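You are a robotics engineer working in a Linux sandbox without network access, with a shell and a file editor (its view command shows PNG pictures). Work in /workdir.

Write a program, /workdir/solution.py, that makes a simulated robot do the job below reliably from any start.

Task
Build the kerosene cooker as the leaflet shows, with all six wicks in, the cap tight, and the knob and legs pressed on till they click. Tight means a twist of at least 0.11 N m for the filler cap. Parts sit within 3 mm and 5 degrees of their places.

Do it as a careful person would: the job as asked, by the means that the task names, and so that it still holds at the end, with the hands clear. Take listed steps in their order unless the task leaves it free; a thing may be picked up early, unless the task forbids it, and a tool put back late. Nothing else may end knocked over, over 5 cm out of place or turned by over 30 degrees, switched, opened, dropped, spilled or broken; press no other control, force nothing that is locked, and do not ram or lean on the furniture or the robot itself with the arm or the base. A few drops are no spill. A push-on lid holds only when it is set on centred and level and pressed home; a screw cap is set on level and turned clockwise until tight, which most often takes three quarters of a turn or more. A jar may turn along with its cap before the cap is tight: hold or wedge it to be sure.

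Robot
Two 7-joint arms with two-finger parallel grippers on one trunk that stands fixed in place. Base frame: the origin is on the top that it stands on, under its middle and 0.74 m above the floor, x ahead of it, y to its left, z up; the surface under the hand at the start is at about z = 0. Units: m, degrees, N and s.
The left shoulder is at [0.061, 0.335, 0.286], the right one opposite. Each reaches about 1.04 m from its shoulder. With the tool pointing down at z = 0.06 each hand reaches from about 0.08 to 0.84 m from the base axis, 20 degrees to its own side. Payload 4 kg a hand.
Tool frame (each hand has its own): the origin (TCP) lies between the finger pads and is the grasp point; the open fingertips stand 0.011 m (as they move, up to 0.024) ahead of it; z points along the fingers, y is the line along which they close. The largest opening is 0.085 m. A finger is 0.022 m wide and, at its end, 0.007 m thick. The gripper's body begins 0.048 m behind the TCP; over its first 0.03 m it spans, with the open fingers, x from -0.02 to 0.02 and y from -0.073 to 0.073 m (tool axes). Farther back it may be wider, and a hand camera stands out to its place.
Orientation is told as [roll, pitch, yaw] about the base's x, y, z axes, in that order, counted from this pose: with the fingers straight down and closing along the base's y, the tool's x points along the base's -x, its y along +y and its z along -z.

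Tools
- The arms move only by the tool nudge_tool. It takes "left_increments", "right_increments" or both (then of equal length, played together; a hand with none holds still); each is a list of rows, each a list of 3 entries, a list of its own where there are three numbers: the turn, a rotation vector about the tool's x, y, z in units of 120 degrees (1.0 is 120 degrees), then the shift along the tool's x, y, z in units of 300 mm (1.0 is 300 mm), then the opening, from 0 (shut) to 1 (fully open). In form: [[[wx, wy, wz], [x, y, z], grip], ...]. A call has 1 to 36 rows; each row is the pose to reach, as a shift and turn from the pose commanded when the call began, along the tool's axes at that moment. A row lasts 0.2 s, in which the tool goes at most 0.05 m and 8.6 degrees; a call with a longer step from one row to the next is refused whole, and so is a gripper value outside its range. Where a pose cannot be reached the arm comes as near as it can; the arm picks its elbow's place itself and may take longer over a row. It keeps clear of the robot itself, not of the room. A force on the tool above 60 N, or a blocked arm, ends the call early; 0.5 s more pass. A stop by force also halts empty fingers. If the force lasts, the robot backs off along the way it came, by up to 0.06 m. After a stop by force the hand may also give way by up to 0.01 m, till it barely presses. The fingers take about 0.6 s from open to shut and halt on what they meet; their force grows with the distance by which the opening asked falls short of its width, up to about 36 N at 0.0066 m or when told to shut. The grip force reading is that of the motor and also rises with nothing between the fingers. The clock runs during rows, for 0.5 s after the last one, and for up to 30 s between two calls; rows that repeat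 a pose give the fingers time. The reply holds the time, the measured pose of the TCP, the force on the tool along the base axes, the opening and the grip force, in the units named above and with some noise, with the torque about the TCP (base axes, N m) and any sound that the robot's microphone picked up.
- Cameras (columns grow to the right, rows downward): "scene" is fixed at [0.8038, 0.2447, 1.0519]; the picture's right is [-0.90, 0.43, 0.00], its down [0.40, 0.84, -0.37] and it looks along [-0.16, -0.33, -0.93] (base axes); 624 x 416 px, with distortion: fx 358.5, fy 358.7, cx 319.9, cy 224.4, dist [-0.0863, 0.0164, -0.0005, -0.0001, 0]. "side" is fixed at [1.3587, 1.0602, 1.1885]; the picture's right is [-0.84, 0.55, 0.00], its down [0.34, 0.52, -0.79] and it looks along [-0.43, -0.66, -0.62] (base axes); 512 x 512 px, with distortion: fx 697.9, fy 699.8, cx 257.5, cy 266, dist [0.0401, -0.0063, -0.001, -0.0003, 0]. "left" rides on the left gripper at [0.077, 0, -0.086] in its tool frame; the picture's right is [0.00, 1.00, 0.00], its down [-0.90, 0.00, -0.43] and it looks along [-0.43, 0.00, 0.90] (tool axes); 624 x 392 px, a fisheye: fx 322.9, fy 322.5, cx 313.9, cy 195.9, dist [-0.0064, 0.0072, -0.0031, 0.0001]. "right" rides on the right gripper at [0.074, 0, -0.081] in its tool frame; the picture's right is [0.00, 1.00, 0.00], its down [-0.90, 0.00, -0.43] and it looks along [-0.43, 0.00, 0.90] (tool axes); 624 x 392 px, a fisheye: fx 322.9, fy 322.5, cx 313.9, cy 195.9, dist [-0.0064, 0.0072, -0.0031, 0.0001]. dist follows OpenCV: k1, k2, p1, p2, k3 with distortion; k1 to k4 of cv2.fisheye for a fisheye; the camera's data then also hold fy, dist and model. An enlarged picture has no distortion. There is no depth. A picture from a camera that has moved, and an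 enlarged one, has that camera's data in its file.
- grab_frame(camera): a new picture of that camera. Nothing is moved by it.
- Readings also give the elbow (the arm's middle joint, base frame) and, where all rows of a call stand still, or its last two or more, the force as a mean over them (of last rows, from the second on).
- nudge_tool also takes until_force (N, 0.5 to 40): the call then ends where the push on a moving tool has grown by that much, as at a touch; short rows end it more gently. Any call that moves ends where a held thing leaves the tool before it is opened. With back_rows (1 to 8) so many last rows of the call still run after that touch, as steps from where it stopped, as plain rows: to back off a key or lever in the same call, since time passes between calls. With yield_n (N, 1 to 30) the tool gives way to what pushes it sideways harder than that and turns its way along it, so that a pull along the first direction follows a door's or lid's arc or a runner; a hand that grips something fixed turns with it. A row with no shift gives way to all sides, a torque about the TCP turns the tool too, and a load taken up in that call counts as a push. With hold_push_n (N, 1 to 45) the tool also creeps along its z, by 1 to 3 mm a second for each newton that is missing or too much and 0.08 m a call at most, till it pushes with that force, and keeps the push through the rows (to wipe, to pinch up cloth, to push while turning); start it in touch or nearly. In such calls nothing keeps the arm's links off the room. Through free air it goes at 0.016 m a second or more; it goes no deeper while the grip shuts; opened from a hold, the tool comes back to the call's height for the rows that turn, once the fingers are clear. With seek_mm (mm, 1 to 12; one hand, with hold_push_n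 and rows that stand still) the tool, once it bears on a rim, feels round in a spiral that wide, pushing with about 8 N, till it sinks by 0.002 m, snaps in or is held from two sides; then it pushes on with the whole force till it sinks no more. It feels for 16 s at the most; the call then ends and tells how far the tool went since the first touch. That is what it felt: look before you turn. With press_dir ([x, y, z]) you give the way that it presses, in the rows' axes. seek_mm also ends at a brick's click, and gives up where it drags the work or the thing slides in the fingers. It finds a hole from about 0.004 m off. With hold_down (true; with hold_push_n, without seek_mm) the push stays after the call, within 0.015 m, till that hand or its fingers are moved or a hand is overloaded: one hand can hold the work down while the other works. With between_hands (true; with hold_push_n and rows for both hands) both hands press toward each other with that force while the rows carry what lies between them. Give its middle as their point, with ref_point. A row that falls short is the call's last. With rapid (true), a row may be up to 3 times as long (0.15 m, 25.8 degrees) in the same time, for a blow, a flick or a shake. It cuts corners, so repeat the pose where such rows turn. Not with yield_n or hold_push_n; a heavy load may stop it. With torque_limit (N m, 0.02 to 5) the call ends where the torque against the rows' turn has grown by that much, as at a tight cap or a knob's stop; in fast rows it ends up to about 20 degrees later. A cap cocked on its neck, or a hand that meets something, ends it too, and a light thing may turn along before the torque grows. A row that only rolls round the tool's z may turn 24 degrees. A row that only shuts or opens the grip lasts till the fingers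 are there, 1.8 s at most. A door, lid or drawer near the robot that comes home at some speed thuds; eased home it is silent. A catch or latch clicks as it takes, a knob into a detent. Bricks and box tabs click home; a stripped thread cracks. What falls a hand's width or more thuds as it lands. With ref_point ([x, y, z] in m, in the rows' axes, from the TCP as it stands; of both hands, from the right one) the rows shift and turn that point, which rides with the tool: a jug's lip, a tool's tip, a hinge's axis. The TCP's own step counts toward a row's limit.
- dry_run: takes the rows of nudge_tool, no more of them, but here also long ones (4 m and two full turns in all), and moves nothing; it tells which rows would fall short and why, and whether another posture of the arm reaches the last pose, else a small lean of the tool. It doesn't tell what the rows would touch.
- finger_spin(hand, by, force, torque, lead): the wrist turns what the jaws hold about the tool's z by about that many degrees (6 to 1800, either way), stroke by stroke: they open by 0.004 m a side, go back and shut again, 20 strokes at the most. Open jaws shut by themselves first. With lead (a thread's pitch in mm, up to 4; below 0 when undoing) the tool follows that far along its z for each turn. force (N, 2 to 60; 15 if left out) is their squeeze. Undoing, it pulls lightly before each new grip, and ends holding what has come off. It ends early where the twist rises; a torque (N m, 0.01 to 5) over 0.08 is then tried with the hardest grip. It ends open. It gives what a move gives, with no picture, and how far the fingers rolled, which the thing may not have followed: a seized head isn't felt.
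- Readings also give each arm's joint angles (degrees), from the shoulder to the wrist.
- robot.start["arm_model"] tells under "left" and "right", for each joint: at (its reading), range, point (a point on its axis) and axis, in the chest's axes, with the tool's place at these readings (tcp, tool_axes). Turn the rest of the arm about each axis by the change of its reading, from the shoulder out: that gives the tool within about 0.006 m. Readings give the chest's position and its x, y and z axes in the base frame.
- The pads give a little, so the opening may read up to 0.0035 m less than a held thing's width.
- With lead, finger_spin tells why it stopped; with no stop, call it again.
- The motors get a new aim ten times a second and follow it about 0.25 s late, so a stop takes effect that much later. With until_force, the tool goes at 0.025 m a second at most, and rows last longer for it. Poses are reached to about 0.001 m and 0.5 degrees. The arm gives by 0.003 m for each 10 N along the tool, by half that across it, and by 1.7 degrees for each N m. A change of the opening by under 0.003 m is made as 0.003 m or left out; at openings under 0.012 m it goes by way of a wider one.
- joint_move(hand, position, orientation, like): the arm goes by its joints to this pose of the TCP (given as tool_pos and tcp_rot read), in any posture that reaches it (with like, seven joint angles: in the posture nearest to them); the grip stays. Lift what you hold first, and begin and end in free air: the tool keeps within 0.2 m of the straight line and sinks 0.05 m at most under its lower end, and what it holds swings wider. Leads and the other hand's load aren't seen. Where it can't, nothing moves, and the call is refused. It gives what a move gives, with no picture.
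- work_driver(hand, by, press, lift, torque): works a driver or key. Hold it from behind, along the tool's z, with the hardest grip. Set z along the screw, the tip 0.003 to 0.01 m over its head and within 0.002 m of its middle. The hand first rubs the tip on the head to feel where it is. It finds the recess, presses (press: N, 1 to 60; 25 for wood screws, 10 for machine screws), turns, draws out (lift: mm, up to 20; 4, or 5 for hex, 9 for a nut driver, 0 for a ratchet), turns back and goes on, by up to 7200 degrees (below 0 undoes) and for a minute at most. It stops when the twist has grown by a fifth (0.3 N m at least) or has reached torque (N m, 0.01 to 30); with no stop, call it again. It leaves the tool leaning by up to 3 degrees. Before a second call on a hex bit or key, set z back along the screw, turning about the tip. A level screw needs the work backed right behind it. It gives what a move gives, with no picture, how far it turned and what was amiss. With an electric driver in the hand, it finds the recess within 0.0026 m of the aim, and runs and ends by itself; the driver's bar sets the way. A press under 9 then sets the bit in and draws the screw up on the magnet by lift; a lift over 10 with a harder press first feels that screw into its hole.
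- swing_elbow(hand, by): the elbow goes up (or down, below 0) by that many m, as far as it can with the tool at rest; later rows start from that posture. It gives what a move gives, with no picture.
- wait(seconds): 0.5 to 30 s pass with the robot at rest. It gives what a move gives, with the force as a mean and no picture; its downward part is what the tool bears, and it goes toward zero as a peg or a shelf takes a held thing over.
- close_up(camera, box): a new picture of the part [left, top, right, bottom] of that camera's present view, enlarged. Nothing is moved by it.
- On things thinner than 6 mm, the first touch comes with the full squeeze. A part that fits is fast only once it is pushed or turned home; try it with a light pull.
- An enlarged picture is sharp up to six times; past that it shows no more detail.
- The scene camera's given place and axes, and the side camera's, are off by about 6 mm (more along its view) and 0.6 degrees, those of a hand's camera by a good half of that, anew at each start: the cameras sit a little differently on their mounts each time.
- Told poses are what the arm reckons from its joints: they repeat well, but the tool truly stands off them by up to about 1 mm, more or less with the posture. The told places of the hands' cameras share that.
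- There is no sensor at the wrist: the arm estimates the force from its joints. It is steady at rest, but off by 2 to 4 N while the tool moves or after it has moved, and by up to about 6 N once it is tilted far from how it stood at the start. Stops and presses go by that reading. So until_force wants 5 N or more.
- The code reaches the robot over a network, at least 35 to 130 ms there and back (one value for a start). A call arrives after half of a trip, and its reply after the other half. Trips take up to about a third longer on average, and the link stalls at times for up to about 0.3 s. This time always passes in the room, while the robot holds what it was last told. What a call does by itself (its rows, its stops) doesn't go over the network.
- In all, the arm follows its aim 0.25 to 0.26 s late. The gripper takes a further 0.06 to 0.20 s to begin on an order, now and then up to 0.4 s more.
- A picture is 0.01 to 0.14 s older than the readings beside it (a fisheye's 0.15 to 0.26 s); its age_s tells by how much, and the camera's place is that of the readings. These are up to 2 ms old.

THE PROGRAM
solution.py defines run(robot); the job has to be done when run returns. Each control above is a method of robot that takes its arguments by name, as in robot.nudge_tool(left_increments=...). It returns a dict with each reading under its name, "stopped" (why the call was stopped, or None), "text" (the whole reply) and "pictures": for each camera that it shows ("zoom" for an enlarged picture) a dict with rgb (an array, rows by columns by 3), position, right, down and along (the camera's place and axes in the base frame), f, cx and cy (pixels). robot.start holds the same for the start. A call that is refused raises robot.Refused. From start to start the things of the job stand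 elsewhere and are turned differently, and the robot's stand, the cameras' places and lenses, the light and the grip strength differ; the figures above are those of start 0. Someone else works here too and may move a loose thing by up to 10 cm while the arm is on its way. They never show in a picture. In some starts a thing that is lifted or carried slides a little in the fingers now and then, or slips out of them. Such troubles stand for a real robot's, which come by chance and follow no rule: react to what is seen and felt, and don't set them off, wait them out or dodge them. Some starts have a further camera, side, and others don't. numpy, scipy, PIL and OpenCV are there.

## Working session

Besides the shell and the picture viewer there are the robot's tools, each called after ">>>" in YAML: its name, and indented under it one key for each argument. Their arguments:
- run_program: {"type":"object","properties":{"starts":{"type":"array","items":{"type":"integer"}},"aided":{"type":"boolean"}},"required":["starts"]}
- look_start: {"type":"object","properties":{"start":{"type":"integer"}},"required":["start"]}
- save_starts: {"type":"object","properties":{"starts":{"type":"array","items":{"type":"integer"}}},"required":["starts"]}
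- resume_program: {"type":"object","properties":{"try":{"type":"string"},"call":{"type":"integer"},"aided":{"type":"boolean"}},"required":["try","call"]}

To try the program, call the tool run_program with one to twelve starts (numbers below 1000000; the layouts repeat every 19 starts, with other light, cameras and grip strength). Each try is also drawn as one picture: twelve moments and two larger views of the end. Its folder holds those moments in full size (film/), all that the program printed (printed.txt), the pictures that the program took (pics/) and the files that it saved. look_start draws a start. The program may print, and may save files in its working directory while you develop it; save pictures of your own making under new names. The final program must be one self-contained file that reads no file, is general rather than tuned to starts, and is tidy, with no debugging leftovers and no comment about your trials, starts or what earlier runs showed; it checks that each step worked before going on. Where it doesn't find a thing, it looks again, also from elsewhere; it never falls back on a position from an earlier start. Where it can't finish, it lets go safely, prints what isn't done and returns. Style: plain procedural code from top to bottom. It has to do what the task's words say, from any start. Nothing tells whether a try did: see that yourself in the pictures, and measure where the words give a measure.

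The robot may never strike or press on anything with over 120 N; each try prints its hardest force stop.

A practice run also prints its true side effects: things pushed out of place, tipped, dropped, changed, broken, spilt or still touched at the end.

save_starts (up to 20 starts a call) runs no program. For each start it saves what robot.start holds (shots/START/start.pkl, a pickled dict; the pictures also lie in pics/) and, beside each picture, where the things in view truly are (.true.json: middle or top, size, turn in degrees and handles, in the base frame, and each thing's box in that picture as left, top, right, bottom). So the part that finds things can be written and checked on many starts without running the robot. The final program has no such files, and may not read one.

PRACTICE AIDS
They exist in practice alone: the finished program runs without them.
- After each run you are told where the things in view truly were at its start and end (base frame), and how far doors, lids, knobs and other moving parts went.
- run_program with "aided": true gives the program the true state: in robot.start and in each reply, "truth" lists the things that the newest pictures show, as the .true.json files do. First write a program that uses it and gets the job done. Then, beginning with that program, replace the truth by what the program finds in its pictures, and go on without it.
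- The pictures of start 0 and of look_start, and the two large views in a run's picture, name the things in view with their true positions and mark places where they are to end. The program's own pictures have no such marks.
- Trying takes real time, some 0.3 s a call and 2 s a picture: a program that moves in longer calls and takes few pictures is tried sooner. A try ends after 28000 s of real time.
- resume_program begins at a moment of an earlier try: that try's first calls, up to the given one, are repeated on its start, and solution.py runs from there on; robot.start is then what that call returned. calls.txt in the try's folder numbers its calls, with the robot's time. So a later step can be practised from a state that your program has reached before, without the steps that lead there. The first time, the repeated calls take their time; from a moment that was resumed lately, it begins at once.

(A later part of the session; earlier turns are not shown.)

```bash
cd /workdir && cat dev/src/40_arms.py dev/src/50_survey.py
```

```text
# ---------------------------------------------------------------- the arms and the room they need

UPPER_ARM, FOREARM, WRIST_TO_TOOL = 0.4208, 0.3143, 0.3095
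JOINT_SIGNS = {"left": np.array([-1, 1, 1, 1, 1, 1, 1]), "right": np.array([1, 1, -1, 1, -1, 1, -1])}
JOINT_LIMITS = np.array([165, 115, 165, 141, 160, 111, 158])
OPEN = 0.085


def command(name, **arguments):
    reply = getattr(S.robot, name)(**arguments)
    S.reading.update(reply)
    S.clicks += any(sound in str(reply.get("heard", "")) for sound in ("snap", "click"))
    trace(name, arguments, reply)  #DBG
    return reply


def tool_pose(hand):
    turn = Rotation.from_euler("xyz", S.reading[hand + "_tcp_rot"], degrees=True).as_matrix()
    return pose(S.reading[hand + "_tool_pos"], turn) @ DOWN


def joints_of(hand):
    return np.array(S.reading[hand + "_joint angles"])


def width_of(hand):
    return S.reading[hand + "_gripper_width"]


def arm_links(hand, joints):
    """The elbow's and the wrist's place and the tool's pose at these joint angles."""
    a = joints * JOINT_SIGNS[hand]
    elbow = pose(S.shoulder[hand]) @ turn_z(a[0]) @ turn_y(a[1]) @ pose(UP * UPPER_ARM)
    wrist = elbow @ turn_z(a[2]) @ turn_y(a[3]) @ pose(UP * FOREARM)
    tool = wrist @ turn_z(a[4]) @ turn_y(a[5]) @ turn_z(a[6] + 180) @ pose(UP * WRIST_TO_TOOL)
    return elbow[:3, 3], wrist[:3, 3], tool


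def elbow_axes(hand, wrist):
    out = unit(wrist - S.shoulder[hand])
    up = unit(UP - out * out[2])
    return out, up, np.cross(up, out) * (1 if hand == "left" else -1)


def swivel_of(hand):
    """By how many degrees the elbow is swung outward from straight up."""
    elbow, wrist, _ = arm_links(hand, joints_of(hand))
    _, up, side = elbow_axes(hand, wrist)
    return heading([(elbow - S.shoulder[hand]) @ up, (elbow - S.shoulder[hand]) @ side])


def posture(hand, T, swivel=15):
    """Joint angles for a tool pose with the elbow up, or None if it is not well within reach."""
    wrist = apply(T, (0, 0, -WRIST_TO_TOOL))
    span = np.linalg.norm(wrist - S.shoulder[hand])
    if not 0.2 < span < 0.716:
        return None
    out, up, side = elbow_axes(hand, wrist)
    along = (UPPER_ARM ** 2 - FOREARM ** 2 + span ** 2) / (2 * span)
    rise, swing = polar(np.sqrt(max(UPPER_ARM ** 2 - along ** 2, 0)), swivel)
    upper = unit(out * along + up * rise + side * swing)
    forward = 1 if upper[:2] @ out[:2] > 0 else -1
    a1, a2 = heading(upper * forward), forward * angle_between(upper, UP)
    A = (turn_z(a1) @ turn_y(a2))[:3, :3]
    lower = A.T @ (wrist - S.shoulder[hand] - upper * UPPER_ARM)
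    a3, a4 = heading(lower), angle_between(lower, UP)
    M = (A @ (turn_z(a3) @ turn_y(a4))[:3, :3]).T @ (T @ turn_z(180))[:3, :3]
    joints = np.array([a1, a2, a3, a4, heading(M[:, 2]), angle_between(M[:, 2], UP), heading([-M[2, 0], M[2, 1]])])
    return joints * JOINT_SIGNS[hand] if (np.abs(joints) < JOINT_LIMITS).all() and joints[5] > 12 else None


def strain(joints):
    """Grows from 0 as a posture nears a joint's limit or the arm's full stretch."""
    return (np.sum(np.clip((np.abs(joints) - JOINT_LIMITS) / 30 + 1, 0, 1) ** 2)
            + np.clip((45 - joints[3]) / 20, 0, 1) ** 2 + np.clip((35 - joints[5]) / 20, 0, 1) ** 2)


def surface_points(kind):
    """Points all over a thing, in its own frame, to keep the hands off."""
    if kind == "leaflet":
        k, y = np.meshgrid(np.linspace(0, 1, 21), np.linspace(-0.225, 0.225, 31))
        return np.c_[0.008 - 0.16 * k.ravel(), y.ravel(), 0.258 * k.ravel()]
    if kind == "board":
        return np.vstack([np.linspace(line[:3], line[3:], 60) for line in SHAPES[kind].lines])
    points = []
    for inner, outer, z0, z1, x, y in SHAPES[kind].solids:
        levels = [(outer, z) for z in np.linspace(z0, z1, int((z1 - z0) / 0.012) + 2)]
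        for r, z in levels + [(r, z1) for r in np.arange(inner, outer - 0.002, 0.008)]:
            points += [(x + dx, y + dy, z) for dx, dy, _ in around(r, z, int(2 * np.pi * r / 0.006) + 4)]
    return np.array(points)


SURFACES = {kind: surface_points(kind) for kind in SHAPES}


def obstacles(without=(), posts=True):
    carried = [held.name for held in S.held.values()]
    clouds = [apply(T, SURFACES[kind]) for name, (kind, T) in S.things.items()
              if name not in without and name not in carried]
    if posts:
        clouds.append([(x + dx, y + dy, z)
                       for x, y, top in ((0, 0, 0.7), (*S.shoulder["left"][:2], 0.2), (*S.shoulder["right"][:2], 0.2))
                       for z in np.arange(0, top, 0.025) for dx, dy, _ in around(0.06, z, 14)])
    return np.vstack([np.zeros((1, 3))] + clouds)


def floor_under(points, margin=0.0):
    """The height of the table, board or tank under each point."""
    height = np.zeros(np.shape(points)[:-1])
    for kind, T in S.things.values():
        if kind == "board":
            local = np.abs(apply(inverse(T), points)[..., :2])
            height = np.maximum(height, BOARD_TOP * (local < np.array([0.15, 0.14]) + margin).all(axis=-1))
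        for radius, level in TANK_LEVELS if kind == "tank" else ():
            away = np.linalg.norm(points[..., :2] - T[:2, 3], axis=-1)
            height = np.maximum(height, level * MM * (away < radius * MM + margin))
    return height


def floor_gap(T, boxes):
    corners = apply(T, np.stack([np.where(pick, boxes[:, 1], boxes[:, 0]) for pick in np.ndindex(2, 2, 2)]))
    return (corners[..., 2] - floor_under(corners)).min()


def hand_clearance(T, width, cloud):
    """How far the hand stays off the points, 0.04 m at most, and off the floor."""
    boxes, local = hand_boxes(width), apply(inverse(T), cloud)
    low, high = boxes[:, 0], boxes[:, 1]
    local = local[((local > low.min(axis=0) - 0.04) & (local < high.max(axis=0) + 0.04)).all(axis=1)]
    outside = np.maximum(low[:, None] - local, local - high[:, None])
    gaps = np.linalg.norm(np.maximum(outside, 0), axis=2) + np.minimum(outside.max(axis=2), 0)
    return gaps.min(initial=0.04), floor_gap(T, boxes)


def arm_clearance(hand, joints, cloud):
    elbow, wrist, _ = arm_links(hand, joints)
    cloud = cloud[(cloud[:, 2] > min(wrist[2], elbow[2], 0.28) - 0.1)
                  & (np.linalg.norm(cloud[:, :2] - S.shoulder[hand][:2], axis=1) > 0.07)]
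    links = np.vstack([np.linspace(S.shoulder[hand], elbow, 10), np.linspace(elbow, wrist, 8)])
    return np.linalg.norm(cloud[:, None] - links, axis=2).min(initial=1) - 0.05


def box_around(kind):
    form = SHAPES[kind]
    return np.array([[(-form.radius, -form.radius, 0), (form.radius, form.radius, form.height)]])


def lift_needed(T, boxes, cloud, margin):
    """How far boxes, given in the frame T, must rise to pass over the points and the floor."""
    boxes = boxes + np.array([-margin, margin])[:, None]
    span = apply(T, np.stack([np.where(pick, boxes[:, 1], boxes[:, 0]) for pick in np.ndindex(2, 2, 2)]))[..., :2]
    cloud = cloud[((cloud[:, :2] > span.min(axis=(0, 1))) & (cloud[:, :2] < span.max(axis=(0, 1)))).all(axis=1)]
    local, ray = apply(inverse(T), cloud), np.where(np.abs(T[2, :3]) < 1e-6, 1e-6, T[2, :3])
    a, b = (boxes[:, None, 0] - local) / ray, (boxes[:, None, 1] - local) / ray
    enter, leave = np.minimum(a, b).max(axis=2), np.maximum(a, b).min(axis=2)
    return (-enter[enter < leave]).max(initial=-floor_gap(T, boxes))


# ---------------------------------------------------------------- moving

def play(hand, path, **options):
    """Runs the tool through a list of poses, one for each row. Returns the last reply."""
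    while True:
        start = inverse(tool_pose(hand))
        rows = []
        for T in path[:36]:
            step = start @ T
            if rows and turn_between(step, np.eye(4)) > 170:
                break
            rows.append([(np.degrees(rotvec_of(step)) / 120).tolist(), (step[:3, 3] / 0.3).tolist(),
                         S.opening[hand] / OPEN])
        reply = command("nudge_tool", **{hand + "_increments": rows}, **options)
        rest = path[len(rows):]
        if reply["stopped"] or not rest:
            return reply
        path = between(tool_pose(hand), rest[0], 0.04) + rest[1:]


def between(A, B, step, turn=7.0):
    """Poses on the straight way from A to B, at most step m and turn degrees apart."""
    count = int(max(np.linalg.norm(B[:3, 3] - A[:3, 3]) / step, turn_between(A, B) / turn)) + 1
    rotvec = rotvec_of(inverse(A) @ B)
    return [shifted(A @ turn_by(rotvec * k / count), (B[:3, 3] - A[:3, 3]) * k / count) for k in range(1, count + 1)]


def line_to(hand, goal, step=0.015, rest=0, **options):
    return play(hand, between(tool_pose(hand), goal, step, 4.0) + [goal] * rest, **options)


def rise(hand, by, step=0.012, rest=0):
    return line_to(hand, shifted(tool_pose(hand), UP * by), step, rest)


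def set_opening(hand, width):
    S.opening[hand] = float(np.clip(width, 0, OPEN))
    return play(hand, [tool_pose(hand)] * (2 if width > 0 else 4))


def within_reach(hand, T):
    """The pose, leaned about the fingertips as far as it takes to bring the wrist within reach."""
    for _ in range(25):
        arm = apply(T, (0, 0, -WRIST_TO_TOOL)) - S.shoulder[hand]
        span = np.linalg.norm(arm)
        if 0.24 < span < 0.718:
            break
        axis = unit(np.cross(T[:3, 2], arm)) * np.radians(1.5 if span > 0.5 else -1.5)
        T = pose(T[:3, 3], turn_by(axis)[:3, :3] @ T[:3, :3])
    return T


def crossing(hand, start, goal):
    """Poses straight across from start to goal, on which the tool turns the way its joints allow."""
    first, last = joints_of(hand), posture(hand, goal, np.clip(swivel_of(hand), 0, 30))
    last = posture(hand, goal) if last is None else last
    if last is None:
        return [start] + between(start, goal, 0.015, 5.0)
    errors = [rotvec_of(inverse(arm_links(hand, q)[2]) @ T) for q, T in ((first, start), (last, goal))]
    count = int(max(np.linalg.norm(goal[:2, 3] - start[:2, 3]) / 0.015, np.abs(last - first).max() / 8)) + 1
    path = []
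    for k in np.linspace(0, 1, count + 1):
        T = arm_links(hand, first + k * (last - first))[2] @ turn_by(errors[0] + k * (errors[1] - errors[0]))
        T[:3, 3] = start[:3, 3] + k * (goal[:3, 3] - start[:3, 3])
        path.append(T)
    return path


def paced(corners, step):
    """Rows along a chain of poses, which start and end gently."""
    fine = [corners[0]]
    for T in corners[1:]:
        fine += between(fine[-1], T, step / 6, 7.6 / 6)
    effort = np.cumsum([0] + [max(np.linalg.norm(A[:3, 3] - B[:3, 3]) / step, turn_between(A, B) / 7.6)
                              for A, B in zip(fine, fine[1:])])
    rows, k = [], 0
    while k < len(fine) - 1:
        stride = min(1, 0.4 + 0.6 * effort[k], 0.3 + 0.4 * (effort[-1] - effort[k]))
        k = max(k + 1, np.searchsorted(effort, effort[k] + stride, side="right") - 1)
        rows.append(fine[k])
    return rows


def travel(hand, goal):
    """Goes to a pose in free air, over all that stands on the way. A load is kept low."""
    if swivel_of(hand) > 36 and joints_of(hand)[6] < 130:
        command("swing_elbow", hand=hand, by=0.2)
    start, cloud, held = tool_pose(hand), obstacles(posts=False), S.held.get(hand)
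    boxes = hand_boxes(max(width_of(hand), S.opening[hand]))
    straight = crossing(hand, start, goal)
    heights = np.array([T[2, 3] for T in straight])
    way = np.arange(len(straight)) * max(np.linalg.norm(goal[:2, 3] - start[:2, 3]) / len(straight), 0.006)
    if held:
        heights[1:-1] = 0
    path = straight
    for _ in range(2):
        needed = [T[2, 3] + max(lift_needed(T, boxes, cloud, 0.016),
                                lift_needed(T @ held.pose, box_around(held.kind), cloud, 0.016) if held else -1)
                  for T in path]
        slopes = 1.2 * np.maximum(np.abs(way - way[:, None]) - 0.017, 0)
        heights = (np.maximum(heights, needed) - slopes).max(axis=1) if held else np.maximum(
            heights, (needed - slopes / 2).max(axis=1))
        path = [within_reach(hand, pose((*T[:2, 3], z), T[:3, :3])) for T, z in zip(straight, heights)]
    reply = play(hand, paced([start] + path + [goal], 0.03 if held else 0.044) + [goal])
    if not reply["stopped"] and off_pose(hand, goal):
        reply = line_to(hand, goal, rest=1)
    return reply


def off_pose(hand, goal):
    T = tool_pose(hand)
    return np.linalg.norm(T[:3, 3] - goal[:3, 3]) > 0.004 or turn_between(T, goal) > 2.5


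def home_pose(hand):
    """High and out to the hand's own side, with the wrist in the middle of its range."""
    side = 25 if hand == "left" else -25
    return pose(S.shoulder[hand] + (*polar(0.42, side), 0.06)) @ turn_z(side + 180) @ DOWN


def straighten(hand):
    """Brings the arm home by its joints, which also puts the elbow back up."""
    T = tool_pose(hand)
    if T[2, 3] < 0.33:
        line_to(hand, within_reach(hand, shifted(T, UP * (0.34 - T[2, 3]))), 0.03)
    goal = home_pose(hand)
    angles = Rotation.from_matrix((goal @ DOWN)[:3, :3]).as_euler("xyz", degrees=True)
    command("joint_move", hand=hand, position=goal[:3, 3].tolist(), orientation=angles.tolist(),
            like=posture(hand, goal).tolist())


def go_home(hand):
    if np.linalg.norm(tool_pose(hand)[:3, 3] - home_pose(hand)[:3, 3]) > 0.02:
        travel(hand, home_pose(hand))


def make_way(hand):
    """Gets a hand ready for work and the other one out of its way."""
    go_home(HANDS[hand == "left"])
    if not -25 < swivel_of(hand) < 75:
        straighten(hand)


# ---------------------------------------------------------------- taking pictures and finding the work

def photograph(camera, point, radius):
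    """An enlarged picture of the ball with this radius around a point."""
    lens = S.lens[camera]
    eye = S.mount[camera] if camera == "scene" else tool_pose(camera) @ S.mount[camera]
    local = apply(inverse(eye @ S.mount_error[camera]), point)
    off_axis = np.radians(angle_between(local, UP))
    bend = np.tan if camera == "scene" else float
    size = np.array(lens["rgb"].shape[1::-1])
    centre = np.clip(unit(local[:2]) * lens["f"] * bend(off_axis) + (lens["cx"], lens["cy"]), 20, size - 20)
    half = np.minimum(max(lens["f"] * bend(np.arctan(radius / np.linalg.norm(local))), 40),
                      np.minimum(centre, size - centre))
    box = np.round([*(centre - half), *(centre + half)]).astype(int).tolist()
    picture = command("close_up", camera=camera, box=box)["pictures"]["zoom"]
    if camera == "scene":
        view = make_view(camera, picture)
    else:
        tool = camera_pose(picture) @ inverse(S.mount[camera])
        tool[:3, 3] = tool_pose(camera)[:3, 3]
        view = make_view(camera, picture, tool, width_of(camera))
    keep_view(view)  #DBG
    return view


def look_pose(hand, point, distance, aside=(0, 0), off_axis=12, yaws=range(0, 360, 15)):
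    """A tool pose whose camera looks at a point from about above it, moved aside by (x, y)."""
    cloud, now, choices = obstacles(), joints_of(hand), []
    sight = unit(np.array([*-np.array(aside), -distance])) * distance
    for lean in (0, 15, 30, -15, 45):
        for yaw in yaws:
            T = turn_z(yaw) @ turn_y(lean) @ DOWN
            ray = apply(T @ turn_y(-off_axis), UP * distance)
            T = shifted(T, point - ray - apply(T, S.mount[hand][:3, 3]))
            joints = posture(hand, T)
            if joints is not None:
                cost = angle_between(ray, sight) / 8 + 2 * strain(joints) + np.abs(joints - now).max() / 90
                choices.append((cost, T, joints))
    for _, T, joints in sorted(choices, key=lambda choice: choice[0]):
        if min(*hand_clearance(T, OPEN, cloud), arm_clearance(hand, joints, cloud)) > 0.02:
            return T
    raise Trouble("no place to look from")


def look_at(hand, point, radius, distance, **where):
    travel(hand, look_pose(hand, point, distance, **where))
    return photograph(hand, point, radius)


def find_layout(camera):
    """Finds the tank, the two boards and the leaflet in a picture of the whole table."""
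    for hand in HANDS:
        go_home(hand)
    ahead = np.array([0.45, 0, 0])
    view = photograph(camera, ahead, 0.7) if camera == "scene" else look_at(camera, ahead, 0.7, 0.55)
    score, tank = best_matches("tank", [view], [np.eye(4)], grid((0.5, 0), 0.36, 0.006), 0.006)[0]
    spots = grid(tank[:2, 3], 0.42, 0.008)
    away = np.linalg.norm(spots - tank[:2, 3], axis=1)
    pairs = []
    for first in best_matches("board", [view], [turn_z(a) for a in range(0, 180, 4)],
                              spots[(away > 0.24) & (away < 0.4)], 0.008, 3, 0.1):
        across = heading(first[1][:3, 3] - tank[:3, 3]) + 90
        pair = [best_matches("board", [view], [turn_z(across + a) for a in range(-24, 25, 2)],
                             grid(near, reach, 0.005), 0.005)[0]
                for near, reach in ((first[1][:2, 3], 0.03), (2 * tank[:2, 3] - first[1][:2, 3], 0.14))]
        pairs.append((pair[0][0] + pair[1][0], sorted((T for _, T in pair), key=lambda T: -T[1, 3])))
    board_score, boards = max(pairs, key=lambda pair: pair[0])
    ahead = unit(np.cross(boards[0][:3, 3] - boards[1][:3, 3], UP))
    leaflet = best_matches("leaflet", [view], [turn_z(heading(ahead) + a) for a in range(-24, 25, 2)],
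                           grid(tank[:3, 3] - 0.21 * ahead, 0.16, 0.008), 0.008)[0]
    note("layout", score, board_score, leaflet[0])  #DBG
    if score < 0.15 or board_score < 0.5:
        raise Trouble("the tank and the boards are not in sight")
    S.things = {"tank": ("tank", tank), "left board": ("board", boards[0]), "right board": ("board", boards[1]),
                "leaflet": ("leaflet", leaflet[1])}


def measure_tank(view, near, reach, yaw_known):
    """The tank's pose as one picture has it, with no trust in the camera's mounting."""
    yaws = np.arange(-6, 7, 3) if yaw_known else np.arange(0, 60, 4)
    rough = best_matches("tank", [view], [pose(turn=near[:3, :3]) @ turn_z(a) for a in yaws],
                         grid(near[:2, 3], reach, 0.003), 0.003)[0][1]
    fits = [fit("tank", rough @ turn_z(a), [view], (5, 5, 6, 1, 1, 4), coarse=1.6 * MM)
            for a in ([0] if yaw_known else range(0, 360, 60))]
    note("tank", [round(q, 2) for _, q in fits], fmt(max(fits, key=lambda found: found[1])[0]))  #DBG
    return max(fits, key=lambda found: found[1])


def calibrate(hand, yaw_known):
    """Looks at the tank from several sides, which tells how the hand's camera really sits."""
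    make_way(hand)
    seen, tank = [], S.things["tank"][1]
    outward = heading(tank[:3, 3] - S.shoulder[hand]) + 180
    side = 1 if joints_of(hand)[6] * JOINT_SIGNS[hand][6] < 0 else -1
    for turn, distance, off_axis in ((105, 0.27, 14), (35, 0.2, 24), (-35, 0.26, 8), (-105, 0.21, 22)):
        view = look_at(hand, apply(tank, UP * 0.06), 0.115 if seen else 0.14, distance, off_axis=off_axis,
                       yaws=[outward + side * turn + a for a in (-10, 0, 10)])
        T, share = measure_tank(view, tank, 0.018 if seen else 0.11, yaw_known or bool(seen))
        if share > 0.5:
            seen.append((view.told, inverse(eye_pose(view)) @ T))
            tank = pose((*T[:2, 3], 0)) @ turn_z(heading(T[:3, 0]))
    if len(seen) < 3:
        raise Trouble("the tank does not show clearly")

    def unpack(x):
        return pose(x[:3] * MM) @ turn_by(np.radians(x[3:6])), tank @ pose(x[6:9] * MM) @ turn_z(x[9])

    def misfit(x):
        error, T = unpack(x)
        rows = [x[:3] / 5, x[3:6] / 0.6, [x[8] / 0.4]]
        for told, in_camera in seen:
            off = pose(-UP * 0.07) @ inverse(T) @ told @ error @ in_camera @ pose(UP * 0.07)
            rows += [off[:3, 3] / (0.25 * MM), np.degrees(rotvec_of(off)) / 0.1]
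        return np.concatenate(rows)

    solved = least_squares(misfit, np.zeros(10))
    S.mount_error[hand], tank = unpack(solved.x)
    S.things["tank"] = ("tank", tank)
    note("calibration", hand, np.round(solved.x, 2), np.round(solved.fun[7:].reshape(-1, 6) * ([.25] * 3 + [.1] * 3), 2).tolist(), fmt(tank))  #DBG


def survey_views(hand, centre, reach=0.26):
    """Two wide pictures of the table around a point, from places some way apart."""
    outward, distance = heading(np.array(centre) - S.shoulder[hand]) + 180, 0.18 + reach
    return [look_at(hand, np.array([*centre[:2], 0.0]), 1.12 * reach, distance, off_axis=9,
                    aside=polar(0.27 * distance, outward + turn)) for turn in (70, -70)]


def set_up(robot):
    S.robot, S.reading = robot, dict(robot.start)
    S.things, S.held, S.done, S.last_seen, S.clicks = {}, {}, [], {}, 0
    S.opening = {hand: OPEN for hand in HANDS}
    S.shoulder = {hand: np.array([*robot.start["arm_model"][hand]["point"][0][:2], 0])
                  + robot.start["chest position"] for hand in HANDS}
    S.lens = robot.start["pictures"]
    S.mount = {hand: inverse(tool_pose(hand)) @ camera_pose(S.lens[hand]) for hand in HANDS}
    S.mount["scene"] = camera_pose(S.lens["scene"])
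    S.mount_error = {camera: np.eye(4) for camera in S.mount}
```

```bash
cd /workdir && cat dev/src/60_find.py dev/src/70_grips.py; cat dev/build.py dev/dbg.py
```

```text
# ---------------------------------------------------------------- finding the parts

CAN_LIE = ("cap", "knob", "wick", "leg", "small sleeve", "wide sleeve", "shield")
CAN_FLIP = ("cap", "knob", "spreader", "ring")


def others_than(*names):
    carried = [held.name for held in S.held.values()]
    return [(kind, T) for name, (kind, T) in S.things.items()
            if name not in names and name not in carried and len(SHAPES[kind].solids)]


def resting_ways(kind, spots, turn_step):
    """The ways a thing can rest with its middle over these spots, as (stances, spots, penalty):
    upright, upside down, on its side and tipped over a board's edge."""
    form, ways = SHAPES[kind], []
    points = np.c_[spots, np.zeros(len(spots))]
    spins = [turn_z(a) for a in np.arange(0, 120 if kind == "ring" else 1, turn_step / 2)]
    levels = np.array([floor_under(points, 0.004), floor_under(points, -0.004)])
    for level in np.unique(levels):
        floor, chosen = pose(UP * level), (levels == level).any(axis=0)
        ways.append(([floor @ spin for spin in spins], chosen, 0))
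        if kind in CAN_FLIP:
            ways.append(([end_for_end(kind, floor) @ spin for spin in spins], chosen,
                         0.02 if kind in CAN_LIE else 0.12))
        if kind in CAN_LIE:
            ways.append(([floor @ pose(UP * form.radius) @ turn_z(a) @ turn_y(90)
                          for a in np.arange(0, 360, turn_step)], chosen, 0.02))
    foot = {"spreader": 0.0205, "ring": 0.077}.get(kind, form.radius)
    for board_kind, board in S.things.values():
        for side in range(4 if board_kind == "board" and foot > BOARD_TOP else 0):
            edge = board @ turn_z(90 * side)
            out, along = apply(inverse(edge), points)[:, :2].T
            out, along = out - (0.15, 0.14)[side % 2], np.abs(along) - (0.14, 0.15)[side % 2]
            tips = [turn_z(heading(edge[:3, 0]) + a) @ pose(UP * BOARD_TOP / k)
                    @ turn_y(np.degrees(np.arcsin(BOARD_TOP / foot / k)))
                    for a in ((0,) if kind == "ring" else (-40, -20, 0, 20, 40)) for k in (1.0, 1.35, 1.8)]
            ways.append(([tip @ spin for tip in tips for spin in spins],
                         (out > -0.012) & (out < foot + 0.012) & (along < foot), 0.03))
    return [([shifted(T, -middle_of(kind, T) * (1, 1, 0)) for T in stances], spots[chosen], penalty)
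            for stances, chosen, penalty in ways if chosen.any()]


def refit(name, kind, T, views, slack=3.0):
    """Measures a resting thing anew, starting from a pose that is right to about slack mm."""
    form = SHAPES[kind]
    swing = np.degrees(slack * MM / max(form.radius, form.height / 2))
    frame = pose(middle_of(kind, T)) @ turn_z(heading(T[:3, 2]))
    if min(tilt_of(T) % 90, -tilt_of(T) % 90) < 1.5:
        spread = (slack, slack, 0.15, 0.15, 0.15, swing)
    else:
        spread = (slack, slack, slack / 2, swing / 2, swing / 2, swing)
    return fit(kind, T, views, spread, frame, others_than(name), coarse=slack / 2.5 * MM)


def shade_of(kind, T, views, others):
    """How well a thing in this pose shows its colour, from 0 to 1."""
    form, shades = SHAPES[kind], []
    for view in views if form.colour else ():
        points = apply(T, form.face)
        points = points[in_sight(view, points, others)]
        shades += list(sample(colour_field(view, form.colour), project(view, points)[None])[0]) if len(points) else []
    return np.mean(shades) if shades else 0.5


def best_ways(kind, views, spots, step, count=1, upright=False):
    """The best rough (score, penalty, pose) matches for each way of resting, best first."""
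    form = SHAPES[kind]
    turn_step = 360 / np.clip(round(2.5 * max(form.radius, form.height / 2) / step), 12, 36)
    rough = [(score - penalty, penalty, T) for stances, chosen, penalty in resting_ways(kind, spots, turn_step)
             if not (upright and penalty)
             for score, T in best_matches(kind, views, stances, chosen, step, count, 0.02)]
    return sorted(rough, key=lambda match: -match[0])


def settle_on(name, kind, views, near, reach, step):
    """Tries every way of resting close to a point. Returns the best score and pose."""
    others, found = others_than(name), []
    rough = best_ways(kind, views, grid(near, reach, step), step)
    for first, penalty, T in [match for match in rough[:4] if match[0] > 0.6 * rough[0][0]] or rough[:1]:
        T, share = refit(name, kind, T, views, 1.5 * step / MM)
        found.append((0.75 * share + 0.25 * first + 0.3 * (shade_of(kind, T, views, others) - 0.7) - penalty, T))
        note("   cand", kind, first, share, shade_of(kind, T, views, others), found[-1][0], fmt(T)) if getattr(S, "verbose", 0) else 0  #DBG
    return max(found, key=lambda match: match[0])


def search(name, kind, views, centre, reach, on_tank=False, count=3):
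    """Likely poses of a thing in wide pictures of the table around a point, as (score, pose), best first."""
    form = SHAPES[kind]
    step = np.clip(form.radius / 8, 0.003, 0.006) if form.radius > 0.01 else 0.002
    spots = grid(centre, reach, step)
    for other, T in others_than(name, "ring", "tank" if on_tank else name):
        if tilt_of(T) < 45 and not (on_tank and SHAPES[other].radius > 2 * form.radius):
            spots = spots[np.linalg.norm(spots - T[:2, 3], axis=1) > SHAPES[other].radius + 0.5 * form.radius]
    rough = best_ways(kind, views, spots, step, 2, upright=True)
    if form.radius < 0.04 or rough[0][0] < 0.35:
        rough = best_ways(kind, views, spots, step, count)
    places = []
    for score, _, T in rough:
        middle = middle_of(kind, T)
        if score > 0.55 * rough[0][0] and all(np.linalg.norm(middle - other) > 0.02 for other in places):
            places.append(middle)
    return sorted((settle_on(name, kind, views, place, 3 * step, step / 2) for place in places[:count] or [centre]),
                  key=lambda match: -match[0])


def hole_rows_brightness(T, views):
    """How bright the small sleeve is where its rows of holes should run; they lie nearer its foot."""
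    shades = []
    for view in views:
        facing = heading(apply(inverse(T), eye_pose(view)[:3, 3]))
        points = [(*polar(24.45, facing + a), 10.3 + 7 * row) for a in range(-40, 41, 2) for row in range(7)]
        shades.append(np.log(sample(view.rgb, project(view, apply(T, np.array(points) * MM))[None]) + 10).mean())
    return np.mean(shades)


def right_way_round(name, kind, T, views):
    """Turns a thing's pose end for end where its bore or its holes show that it lies the other way."""
    flipped = end_for_end(kind, T)
    if kind == "small sleeve" and tilt_of(T) > 45:
        note("holes", hole_rows_brightness(T, views), hole_rows_brightness(flipped, views))  #DBG
        return min((T, flipped), key=lambda U: hole_rows_brightness(U, views))
    if kind + " bore" not in SHAPES:
        return T
    facing = [(unit(eye_pose(view)[:3, 3] - U[:3, 3]) @ -U[:3, 2], k, view)
              for k, U in enumerate((T, flipped)) for view in views]
    _, end, view = max(facing, key=lambda choice: choice[0])
    share = fit(kind + " bore", (T, flipped)[end], [view], (0.4, 0.4, 0.4, 1, 1, 1), coarse=0.3 * MM)[1]
    note("bore", name, end, share)  #DBG
    return (T, flipped)[end if share > 0.55 else 1 - end]


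def nearest_hand(point):
    return min(HANDS, key=lambda hand: np.linalg.norm(S.shoulder[hand] - point))


def examine(name, kind, near):
    """Looks closely at a thing from two sides. Returns whether it is there, and notes its pose."""
    hand = nearest_hand(near)
    make_way(hand)
    toward = heading(S.shoulder[hand] - near)
    radius = size_of(kind) + 0.02
    views = [look_at(hand, near, radius, 0.19 + radius, aside=polar(0.13, toward + turn)) for turn in (60, -60)]
    score, T = settle_on(name, kind, views, near, 0.016, 0.0016)
    T, share = refit(name, kind, T, views, 1.0)
    note("examine", name, score, share, fmt(T))  #DBG
    if score > 0.4:
        S.things[name] = (kind, right_way_round(name, kind, T, views))
    return score > 0.4


def find(name, kind):
    """Looks for a thing that is not where it was: first around there, then all over the table."""
    S.things.pop(name, None)
    tank, left, right = (S.things[thing][1][:3, 3] for thing in ("tank", "left board", "right board"))
    places = [tank, left, right] + [(board + S.shoulder[hand] * (1, 1, 0)) / 2
                                    for board, hand in ((left, "left"), (right, "right"))]
    last = S.last_seen.get(name, tank) * (1, 1, 0)
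    tried = []
    for k, centre in enumerate([last] + sorted(places, key=lambda place: np.linalg.norm(place - last))):
        hand = nearest_hand(centre)
        make_way(hand)
        reach = 0.25 if k else 0.15
        views = survey_views(hand, centre, reach)
        for score, T in search(name, kind, views, centre, reach, on_tank=True, count=4)[:3]:
            middle = middle_of(kind, T)
            note("find", name, score, fmt(T))  #DBG
            if score > 0.25 and all(np.linalg.norm(middle - other) > 0.012 for other in tried):
                tried.append(middle)
                if examine(name, kind, middle):
                    return
    raise Trouble(f"the {name} is nowhere to be seen")


def survey_board(hand, views, row, kinds):
    """Notes where a board, its row of holders and the parts on and around it stand."""
    board = S.things[hand + " board"][1]
    board = best_matches("board", views, [pose(turn=board[:3, :3]) @ turn_z(a) for a in range(-5, 6)],
                         grid(board[:2, 3], 0.04, 0.003), 0.003)[0][1]
    board = fit("board", board, views, (3, 3, 0.1, 0.05, 0.05, 1), coarse=2 * MM)[0]
    S.things[hand + " board"] = ("board", board)
    score, T = best_matches(row + " row", views, [pose(UP * BOARD_TOP, board[:3, :3]) @ turn_z(a) for a in (0, 90)],
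                            grid(board[:2, 3], 0.17, 0.002), 0.002)[0]
    T, share = fit(row + " row", T, views, (2, 2, 0.3, 0.1, 0.1, 1.5), coarse=1.2 * MM)
    note(row, score, share, fmt(inverse(board) @ T))  #DBG
    for k, y in enumerate(ROWS[row]):
        place = pose(apply(T, (0, y * MM, 0)) * (1, 1, 0) + UP * BOARD_TOP)
        S.things[f"{row} {k + 1}"], S.things[f"{row} holder {k + 1}"] = (row, place), (row + " holder", place)
    for kind in kinds:
        score, T = search(kind, kind, views, board[:2, 3], 0.26)[0]
        S.last_seen[kind] = board[:3, 3]
        note(kind, score, fmt(T))  #DBG
        if score > 0.35:
            S.things[kind] = (kind, T)


# ---------------------------------------------------------------- choosing a grip

def pinch(place, lean, thickness, reach=0.0, release=7.0):
    """A grip whose fingertips stand reach mm beyond a place on a thing, leaning about the closing line."""
    tool = place @ turn_y(lean) @ DOWN @ pose(UP * (reach * MM - finger_tip(thickness * MM)))
    return SimpleNamespace(tool=tool, lean=lean, thickness=thickness * MM, release=(thickness + release) * MM,
                           from_top=True)


def round_grips(radius, low, steep_low=None):
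    """Grips across a round thing that keep the fingers above the height low. The steep ones also
    keep them off the table when the thing lies on its side."""
    grips = []
    for lean in (0, 15, -15, 28, -28) + ((50, 56, 61, 90) + ((-33, -40) if radius > 10 else ()) if steep_low else ()):
        cos, sin = polar(1, abs(lean))
        steep = abs(lean) > 30
        reach = min((radius - 1.5 - 11 * cos) / sin, 6) if steep else min(radius / 3, 4)
        height = (steep_low if steep else low) + reach * cos + 11 * sin
        grips.append(pinch(pose(UP * height * MM), lean, 2 * radius, reach))
    return grips


def both_ends(grips, height):
    turned = [SimpleNamespace(**vars(grip)) for grip in grips]
    for grip in turned:
        grip.tool, grip.from_top = pose(UP * height * MM) @ turn_y(180) @ grip.tool, False
    return grips + turned


def wall_grips(radius, low, thickness, turns, release):
    return [pinch(pose(np.array([radius, 0, low + 11 * np.sin(np.radians(abs(lean)))]) * MM) @ turn_z(turn),
                  lean, thickness, release=release) for turn in turns for lean in (0, 12, -12, 22, -22)]


GRIPS = {"cap": both_ends(round_grips(13.1, 2.6, 2.2), 17), "knob": both_ends(round_grips(11.4, 2.6, 2.2), 18),
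         "wick": round_grips(4, 25, 23), "leg": round_grips(6, 80, 56), "small sleeve": round_grips(24.3, 46, 25),
         "spreader": round_grips(7.5, 12.5), "wide sleeve": wall_grips(44.3, 60, 4, (90, -90), 4.5),
         "shield": wall_grips(58.2, 84, 3.7, (90, -90), 7), "ring": wall_grips(47, 7, 6, (0, 180), 7)}
HOVER = 0.055


def spins_of(kind):
    return [turn_z(a) for a in range(0, 360, 120 if kind == "ring" else 15)]


def keep_spin(kind, old, new):
    """The pose new, spun about its own axis to lie as close as it can to old."""
    if kind == "ring":
        return min((new @ spin for spin in spins_of(kind)), key=lambda T: turn_between(T, old))
    M = new[:3, :3].T @ old[:3, :3]
    return new @ turn_z(heading([M[0, 0] + M[1, 1], M[1, 0] - M[0, 1]]))


def level_sideways(kind, T):
    """The same pose of a round thing, spun about its axis till its y axis is level."""
    if kind == "ring":
        return T
    return pose(T[:3, 3]) @ turn_z(heading(T[:3, 2])) @ turn_y(tilt_of(T))


def usable(hand, tools, width, cloud, above, watch=None):
    """Those tool poses that the hand can come down to from above, as (cost, pose, joints).
    From up there its camera should see the point watch."""
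    options = []
    near = cloud[np.linalg.norm(cloud[:, :2] - tools[0][:2, 3], axis=1) < 0.45]
    for T in tools:
        joints = posture(hand, T) if abs(T[2, 1]) < 0.2 and T[2, 2] < -0.45 else None
        high = None if joints is None else posture(hand, shifted(T, UP * above))
        if high is None:
            continue
        gap, floor = hand_clearance(T, width, near)
        if gap < 1.2 * MM or floor < 0.8 * MM or arm_clearance(hand, joints, cloud) < 0.015:
            continue
        if lift_needed(T, hand_boxes(width), near[near[:, 2] > T[2, 3] - 0.01], 0.7 * MM) > 0:
            continue
        cost = max(strain(joints), strain(high)) + 2.5 * max(0, 1 - gap / 0.008) ** 2 + 4 * abs(T[2, 1])
        if watch is not None:
            eye = apply(T, S.mount[hand][:3, 3]) + UP * above
            cost += 3 * np.mean([np.any([behind_solids(apply(inverse(U), watch + grid((0, 0), 0.008, 0.008) @ np.eye(2, 3)),
                                                       apply(inverse(U), eye), SHAPES[kind].solids, 0)
                                         for kind, U in S.things.values() if kind in ("shield", "wide sleeve", "tank")],
                                        axis=0)])
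        options.append((cost, T, joints))
    return options


def plan_move(name, T, goals, grips, above, watch=None):
    """The easiest way to take a thing from the pose T to one of the goals, or None."""
    kind, cloud, best = S.things[name][0], obstacles([name]), None
    ends = [T, end_for_end(kind, T)] if kind == "wick" else [T]
    starts = [level_sideways(kind, end) @ spin for end in ends for spin in spins_of(kind)]
    for hand in sorted(HANDS, key=lambda hand: np.linalg.norm(S.shoulder[hand] - T[:3, 3])):
        now = joints_of(hand)
        for grip in sorted(grips, key=lambda grip: abs(grip.lean)):
            base = min(abs(grip.lean), 33) / 18
            if best and base + 0.5 > best.cost:
                break
            for room in (0.013, 0.007):
                width = min(grip.thickness + room, OPEN)
                picks = usable(hand, [start @ grip.tool for start in starts], width, cloud, HOVER)
                if picks:
                    break
            places = picks and usable(hand, [goal @ grip.tool for goal in goals], grip.release, cloud, above, watch)
            for pick_cost, pick, first in picks:
                for place_cost, place, last in places:
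                    cost = (base + pick_cost + place_cost + 100 * (0.013 - room)
                            + (np.abs(first - now).max() + np.abs(last - first).max()) / 200)
                    if not best or cost < best.cost:
                        best = SimpleNamespace(cost=cost, hand=hand, grip=grip, width=width, pick=pick, place=place,
                                               start=pick @ inverse(grip.tool), goal=place @ inverse(grip.tool))
    return best

import glob,sys,re
def source(debug=True,extra=()):
    txt=''.join(open(f).read() for f in sorted(glob.glob('/workdir/dev/src/*.py')))
    if not debug:
        txt=''.join(l for l in txt.splitlines(True) if not l.rstrip().endswith('#DBG'))
    else:
        txt+='\n'+open('/workdir/dev/dbg.py').read()
    for f in extra: txt+='\n'+open(f).read()
    return txt
def load():
    import types
    m=types.ModuleType('sol'); src=source(); open('/tmp/sol_dev.py','w').write(src); exec(compile(src,'/tmp/sol_dev.py','exec'),m.__dict__); return m
if __name__=='__main__':
    a=sys.argv[1:]
    if a[:1]==['final']: open('/workdir/solution.py','w').write(source(False).rstrip()+'\n')
    else: open('/workdir/solution.py','w').write(source(True,a))
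    compile(open('/workdir/solution.py').read(),'solution.py','exec')
np.set_printoptions(suppress=True, linewidth=200, legacy='1.25')
def overlay(view, items, scale=1, others=()):
    im=cv2.resize(np.clip(view.rgb[...,::-1],0,255).astype(np.uint8),None,fx=scale,fy=scale,interpolation=cv2.INTER_CUBIC)
    for kind,T in items:
        f=SHAPES[kind]
        P=apply(T,outline(kind,T,eye_pose(view)[:3,3],max(f.radius,f.height/2)/10)[0]); P=P[in_sight(view,P,others)]
        for u,v in (project(view,P)+.5)*scale-.5:
            cv2.circle(im,(int(u*16),int(v*16)),16,(255,0,255),-1,cv2.LINE_AA,4)
    return im
def fmt(T):
    return '[%.1f %.1f %.1f] tilt %.1f hd %.0f yaw %.1f'%(*(T[:3,3]*1000),tilt_of(T),heading(T[:3,2]),heading(T[:3,0]))
import pickle as _pk, time as _tm
_T0=_tm.time(); _VIEWS=[]; _N=[0]; _LOG=[]; _FIRST=[True]
def note(*a):
    line=' '.join(str(round(float(x),3)) if isinstance(x,(float,np.floating)) else str(x) for x in a)
    line='[%d t%.0f r%.0f v%d] '%(_N[0],getattr(S,'reading',{}).get('time',0),_tm.time()-_T0,len(_VIEWS)-1)+line
    if hasattr(S,'robot'):
        open('notes.txt','a').write(line+'\n')
    else: print(line)
def trace(name,arguments,reply):
    _N[0]+=1
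    with open('state.pkl','ab') as f: _pk.dump((_N[0]-1,_pk.dumps({k:v for k,v in S.__dict__.items() if k not in('robot','reading') and (k!='lens' or _N[0]==1 or _FIRST[0])})),f)
    _FIRST[0]=False
    h=arguments.get('hand') or next((k[:-11] for k in arguments if k.endswith('_increments')),None)
    if name=='close_up': return
    h=h or 'left'
    opts={k:v for k,v in arguments.items() if not k.endswith('_increments') and k not in('like','orientation','position')}
    extra=[l for l in reply['text'].split('\n') if not l.startswith(('time','left_','right_','chest','left joints','right joints'))]
    T=tool_pose(h)
    open('trace.txt','a').write('%d t%.1f %s %s n%d %s p%s rot%s F%s M%s w%.1f g%.0f j7 %.0f sw %.0f %s\n'%(_N[0],reply['time'],name,h,len(arguments.get(h+'_increments',[])),opts,np.round(T[:3,3]*1000,1),reply[h+'_tcp_rot'],reply[h+'_wrist_force'],reply[h+'_wrist_torque'],reply[h+'_gripper_width']*1000,reply[h+'_finger_force'],joints_of(h)[6],swivel_of(h),extra))
def keep_view(view):
    d=dict(view.__dict__); d['rgb']=view.rgb.astype(np.uint8); d['maps']={}
    d['things']=dict(S.things); d['held']={k:dict(v.__dict__) for k,v in S.held.items()}; d['mount_error']=dict(S.mount_error); d['truth']=S.reading.get('truth'); d['call']=_N[0]
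    _VIEWS.append(1)
    with open('views.pkl','ab') as f: _pk.dump(d,f)
def load_views(run):
    out=[]
    with open(run+'/views.pkl','rb') as f:
        while True:
            try: d=_pk.load(f)
            except EOFError: return out
            d['rgb']=d['rgb'].astype(np.float32); out.append(SimpleNamespace(**d))

def restore(robot,run,call):
    """state as it was when call+1 was made"""
    S.robot,S.reading=robot,dict(robot.start); _N[0]=call
    import os
    if os.path.exists('/workdir/runs/'+run+'/state.pkl'):
        with open('/workdir/runs/'+run+'/state.pkl','rb') as f:
            while True:
                try: n,d=_pk.load(f)
                except EOFError: break
                if n>call: break
                S.__dict__.update(_pk.loads(d))
    else:
        st=_pk.load(open('/workdir/shots/%s/start.pkl'%run.split('start')[1],'rb'))
        set_up(SimpleNamespace(start=st)); S.robot,S.reading=robot,dict(robot.start)
        v=[v for v in load_views('/workdir/runs/'+run) if v.call<=call][-1]
        S.things=v.things; S.held={k:SimpleNamespace(**h) for k,h in v.held.items()}; S.mount_error=v.mount_error
        S.opening={h:0 if h in S.held else width_of(h) for h in HANDS}
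```

```bash
cd /workdir && python3 dev/build.py
```

```text
(no output)
```

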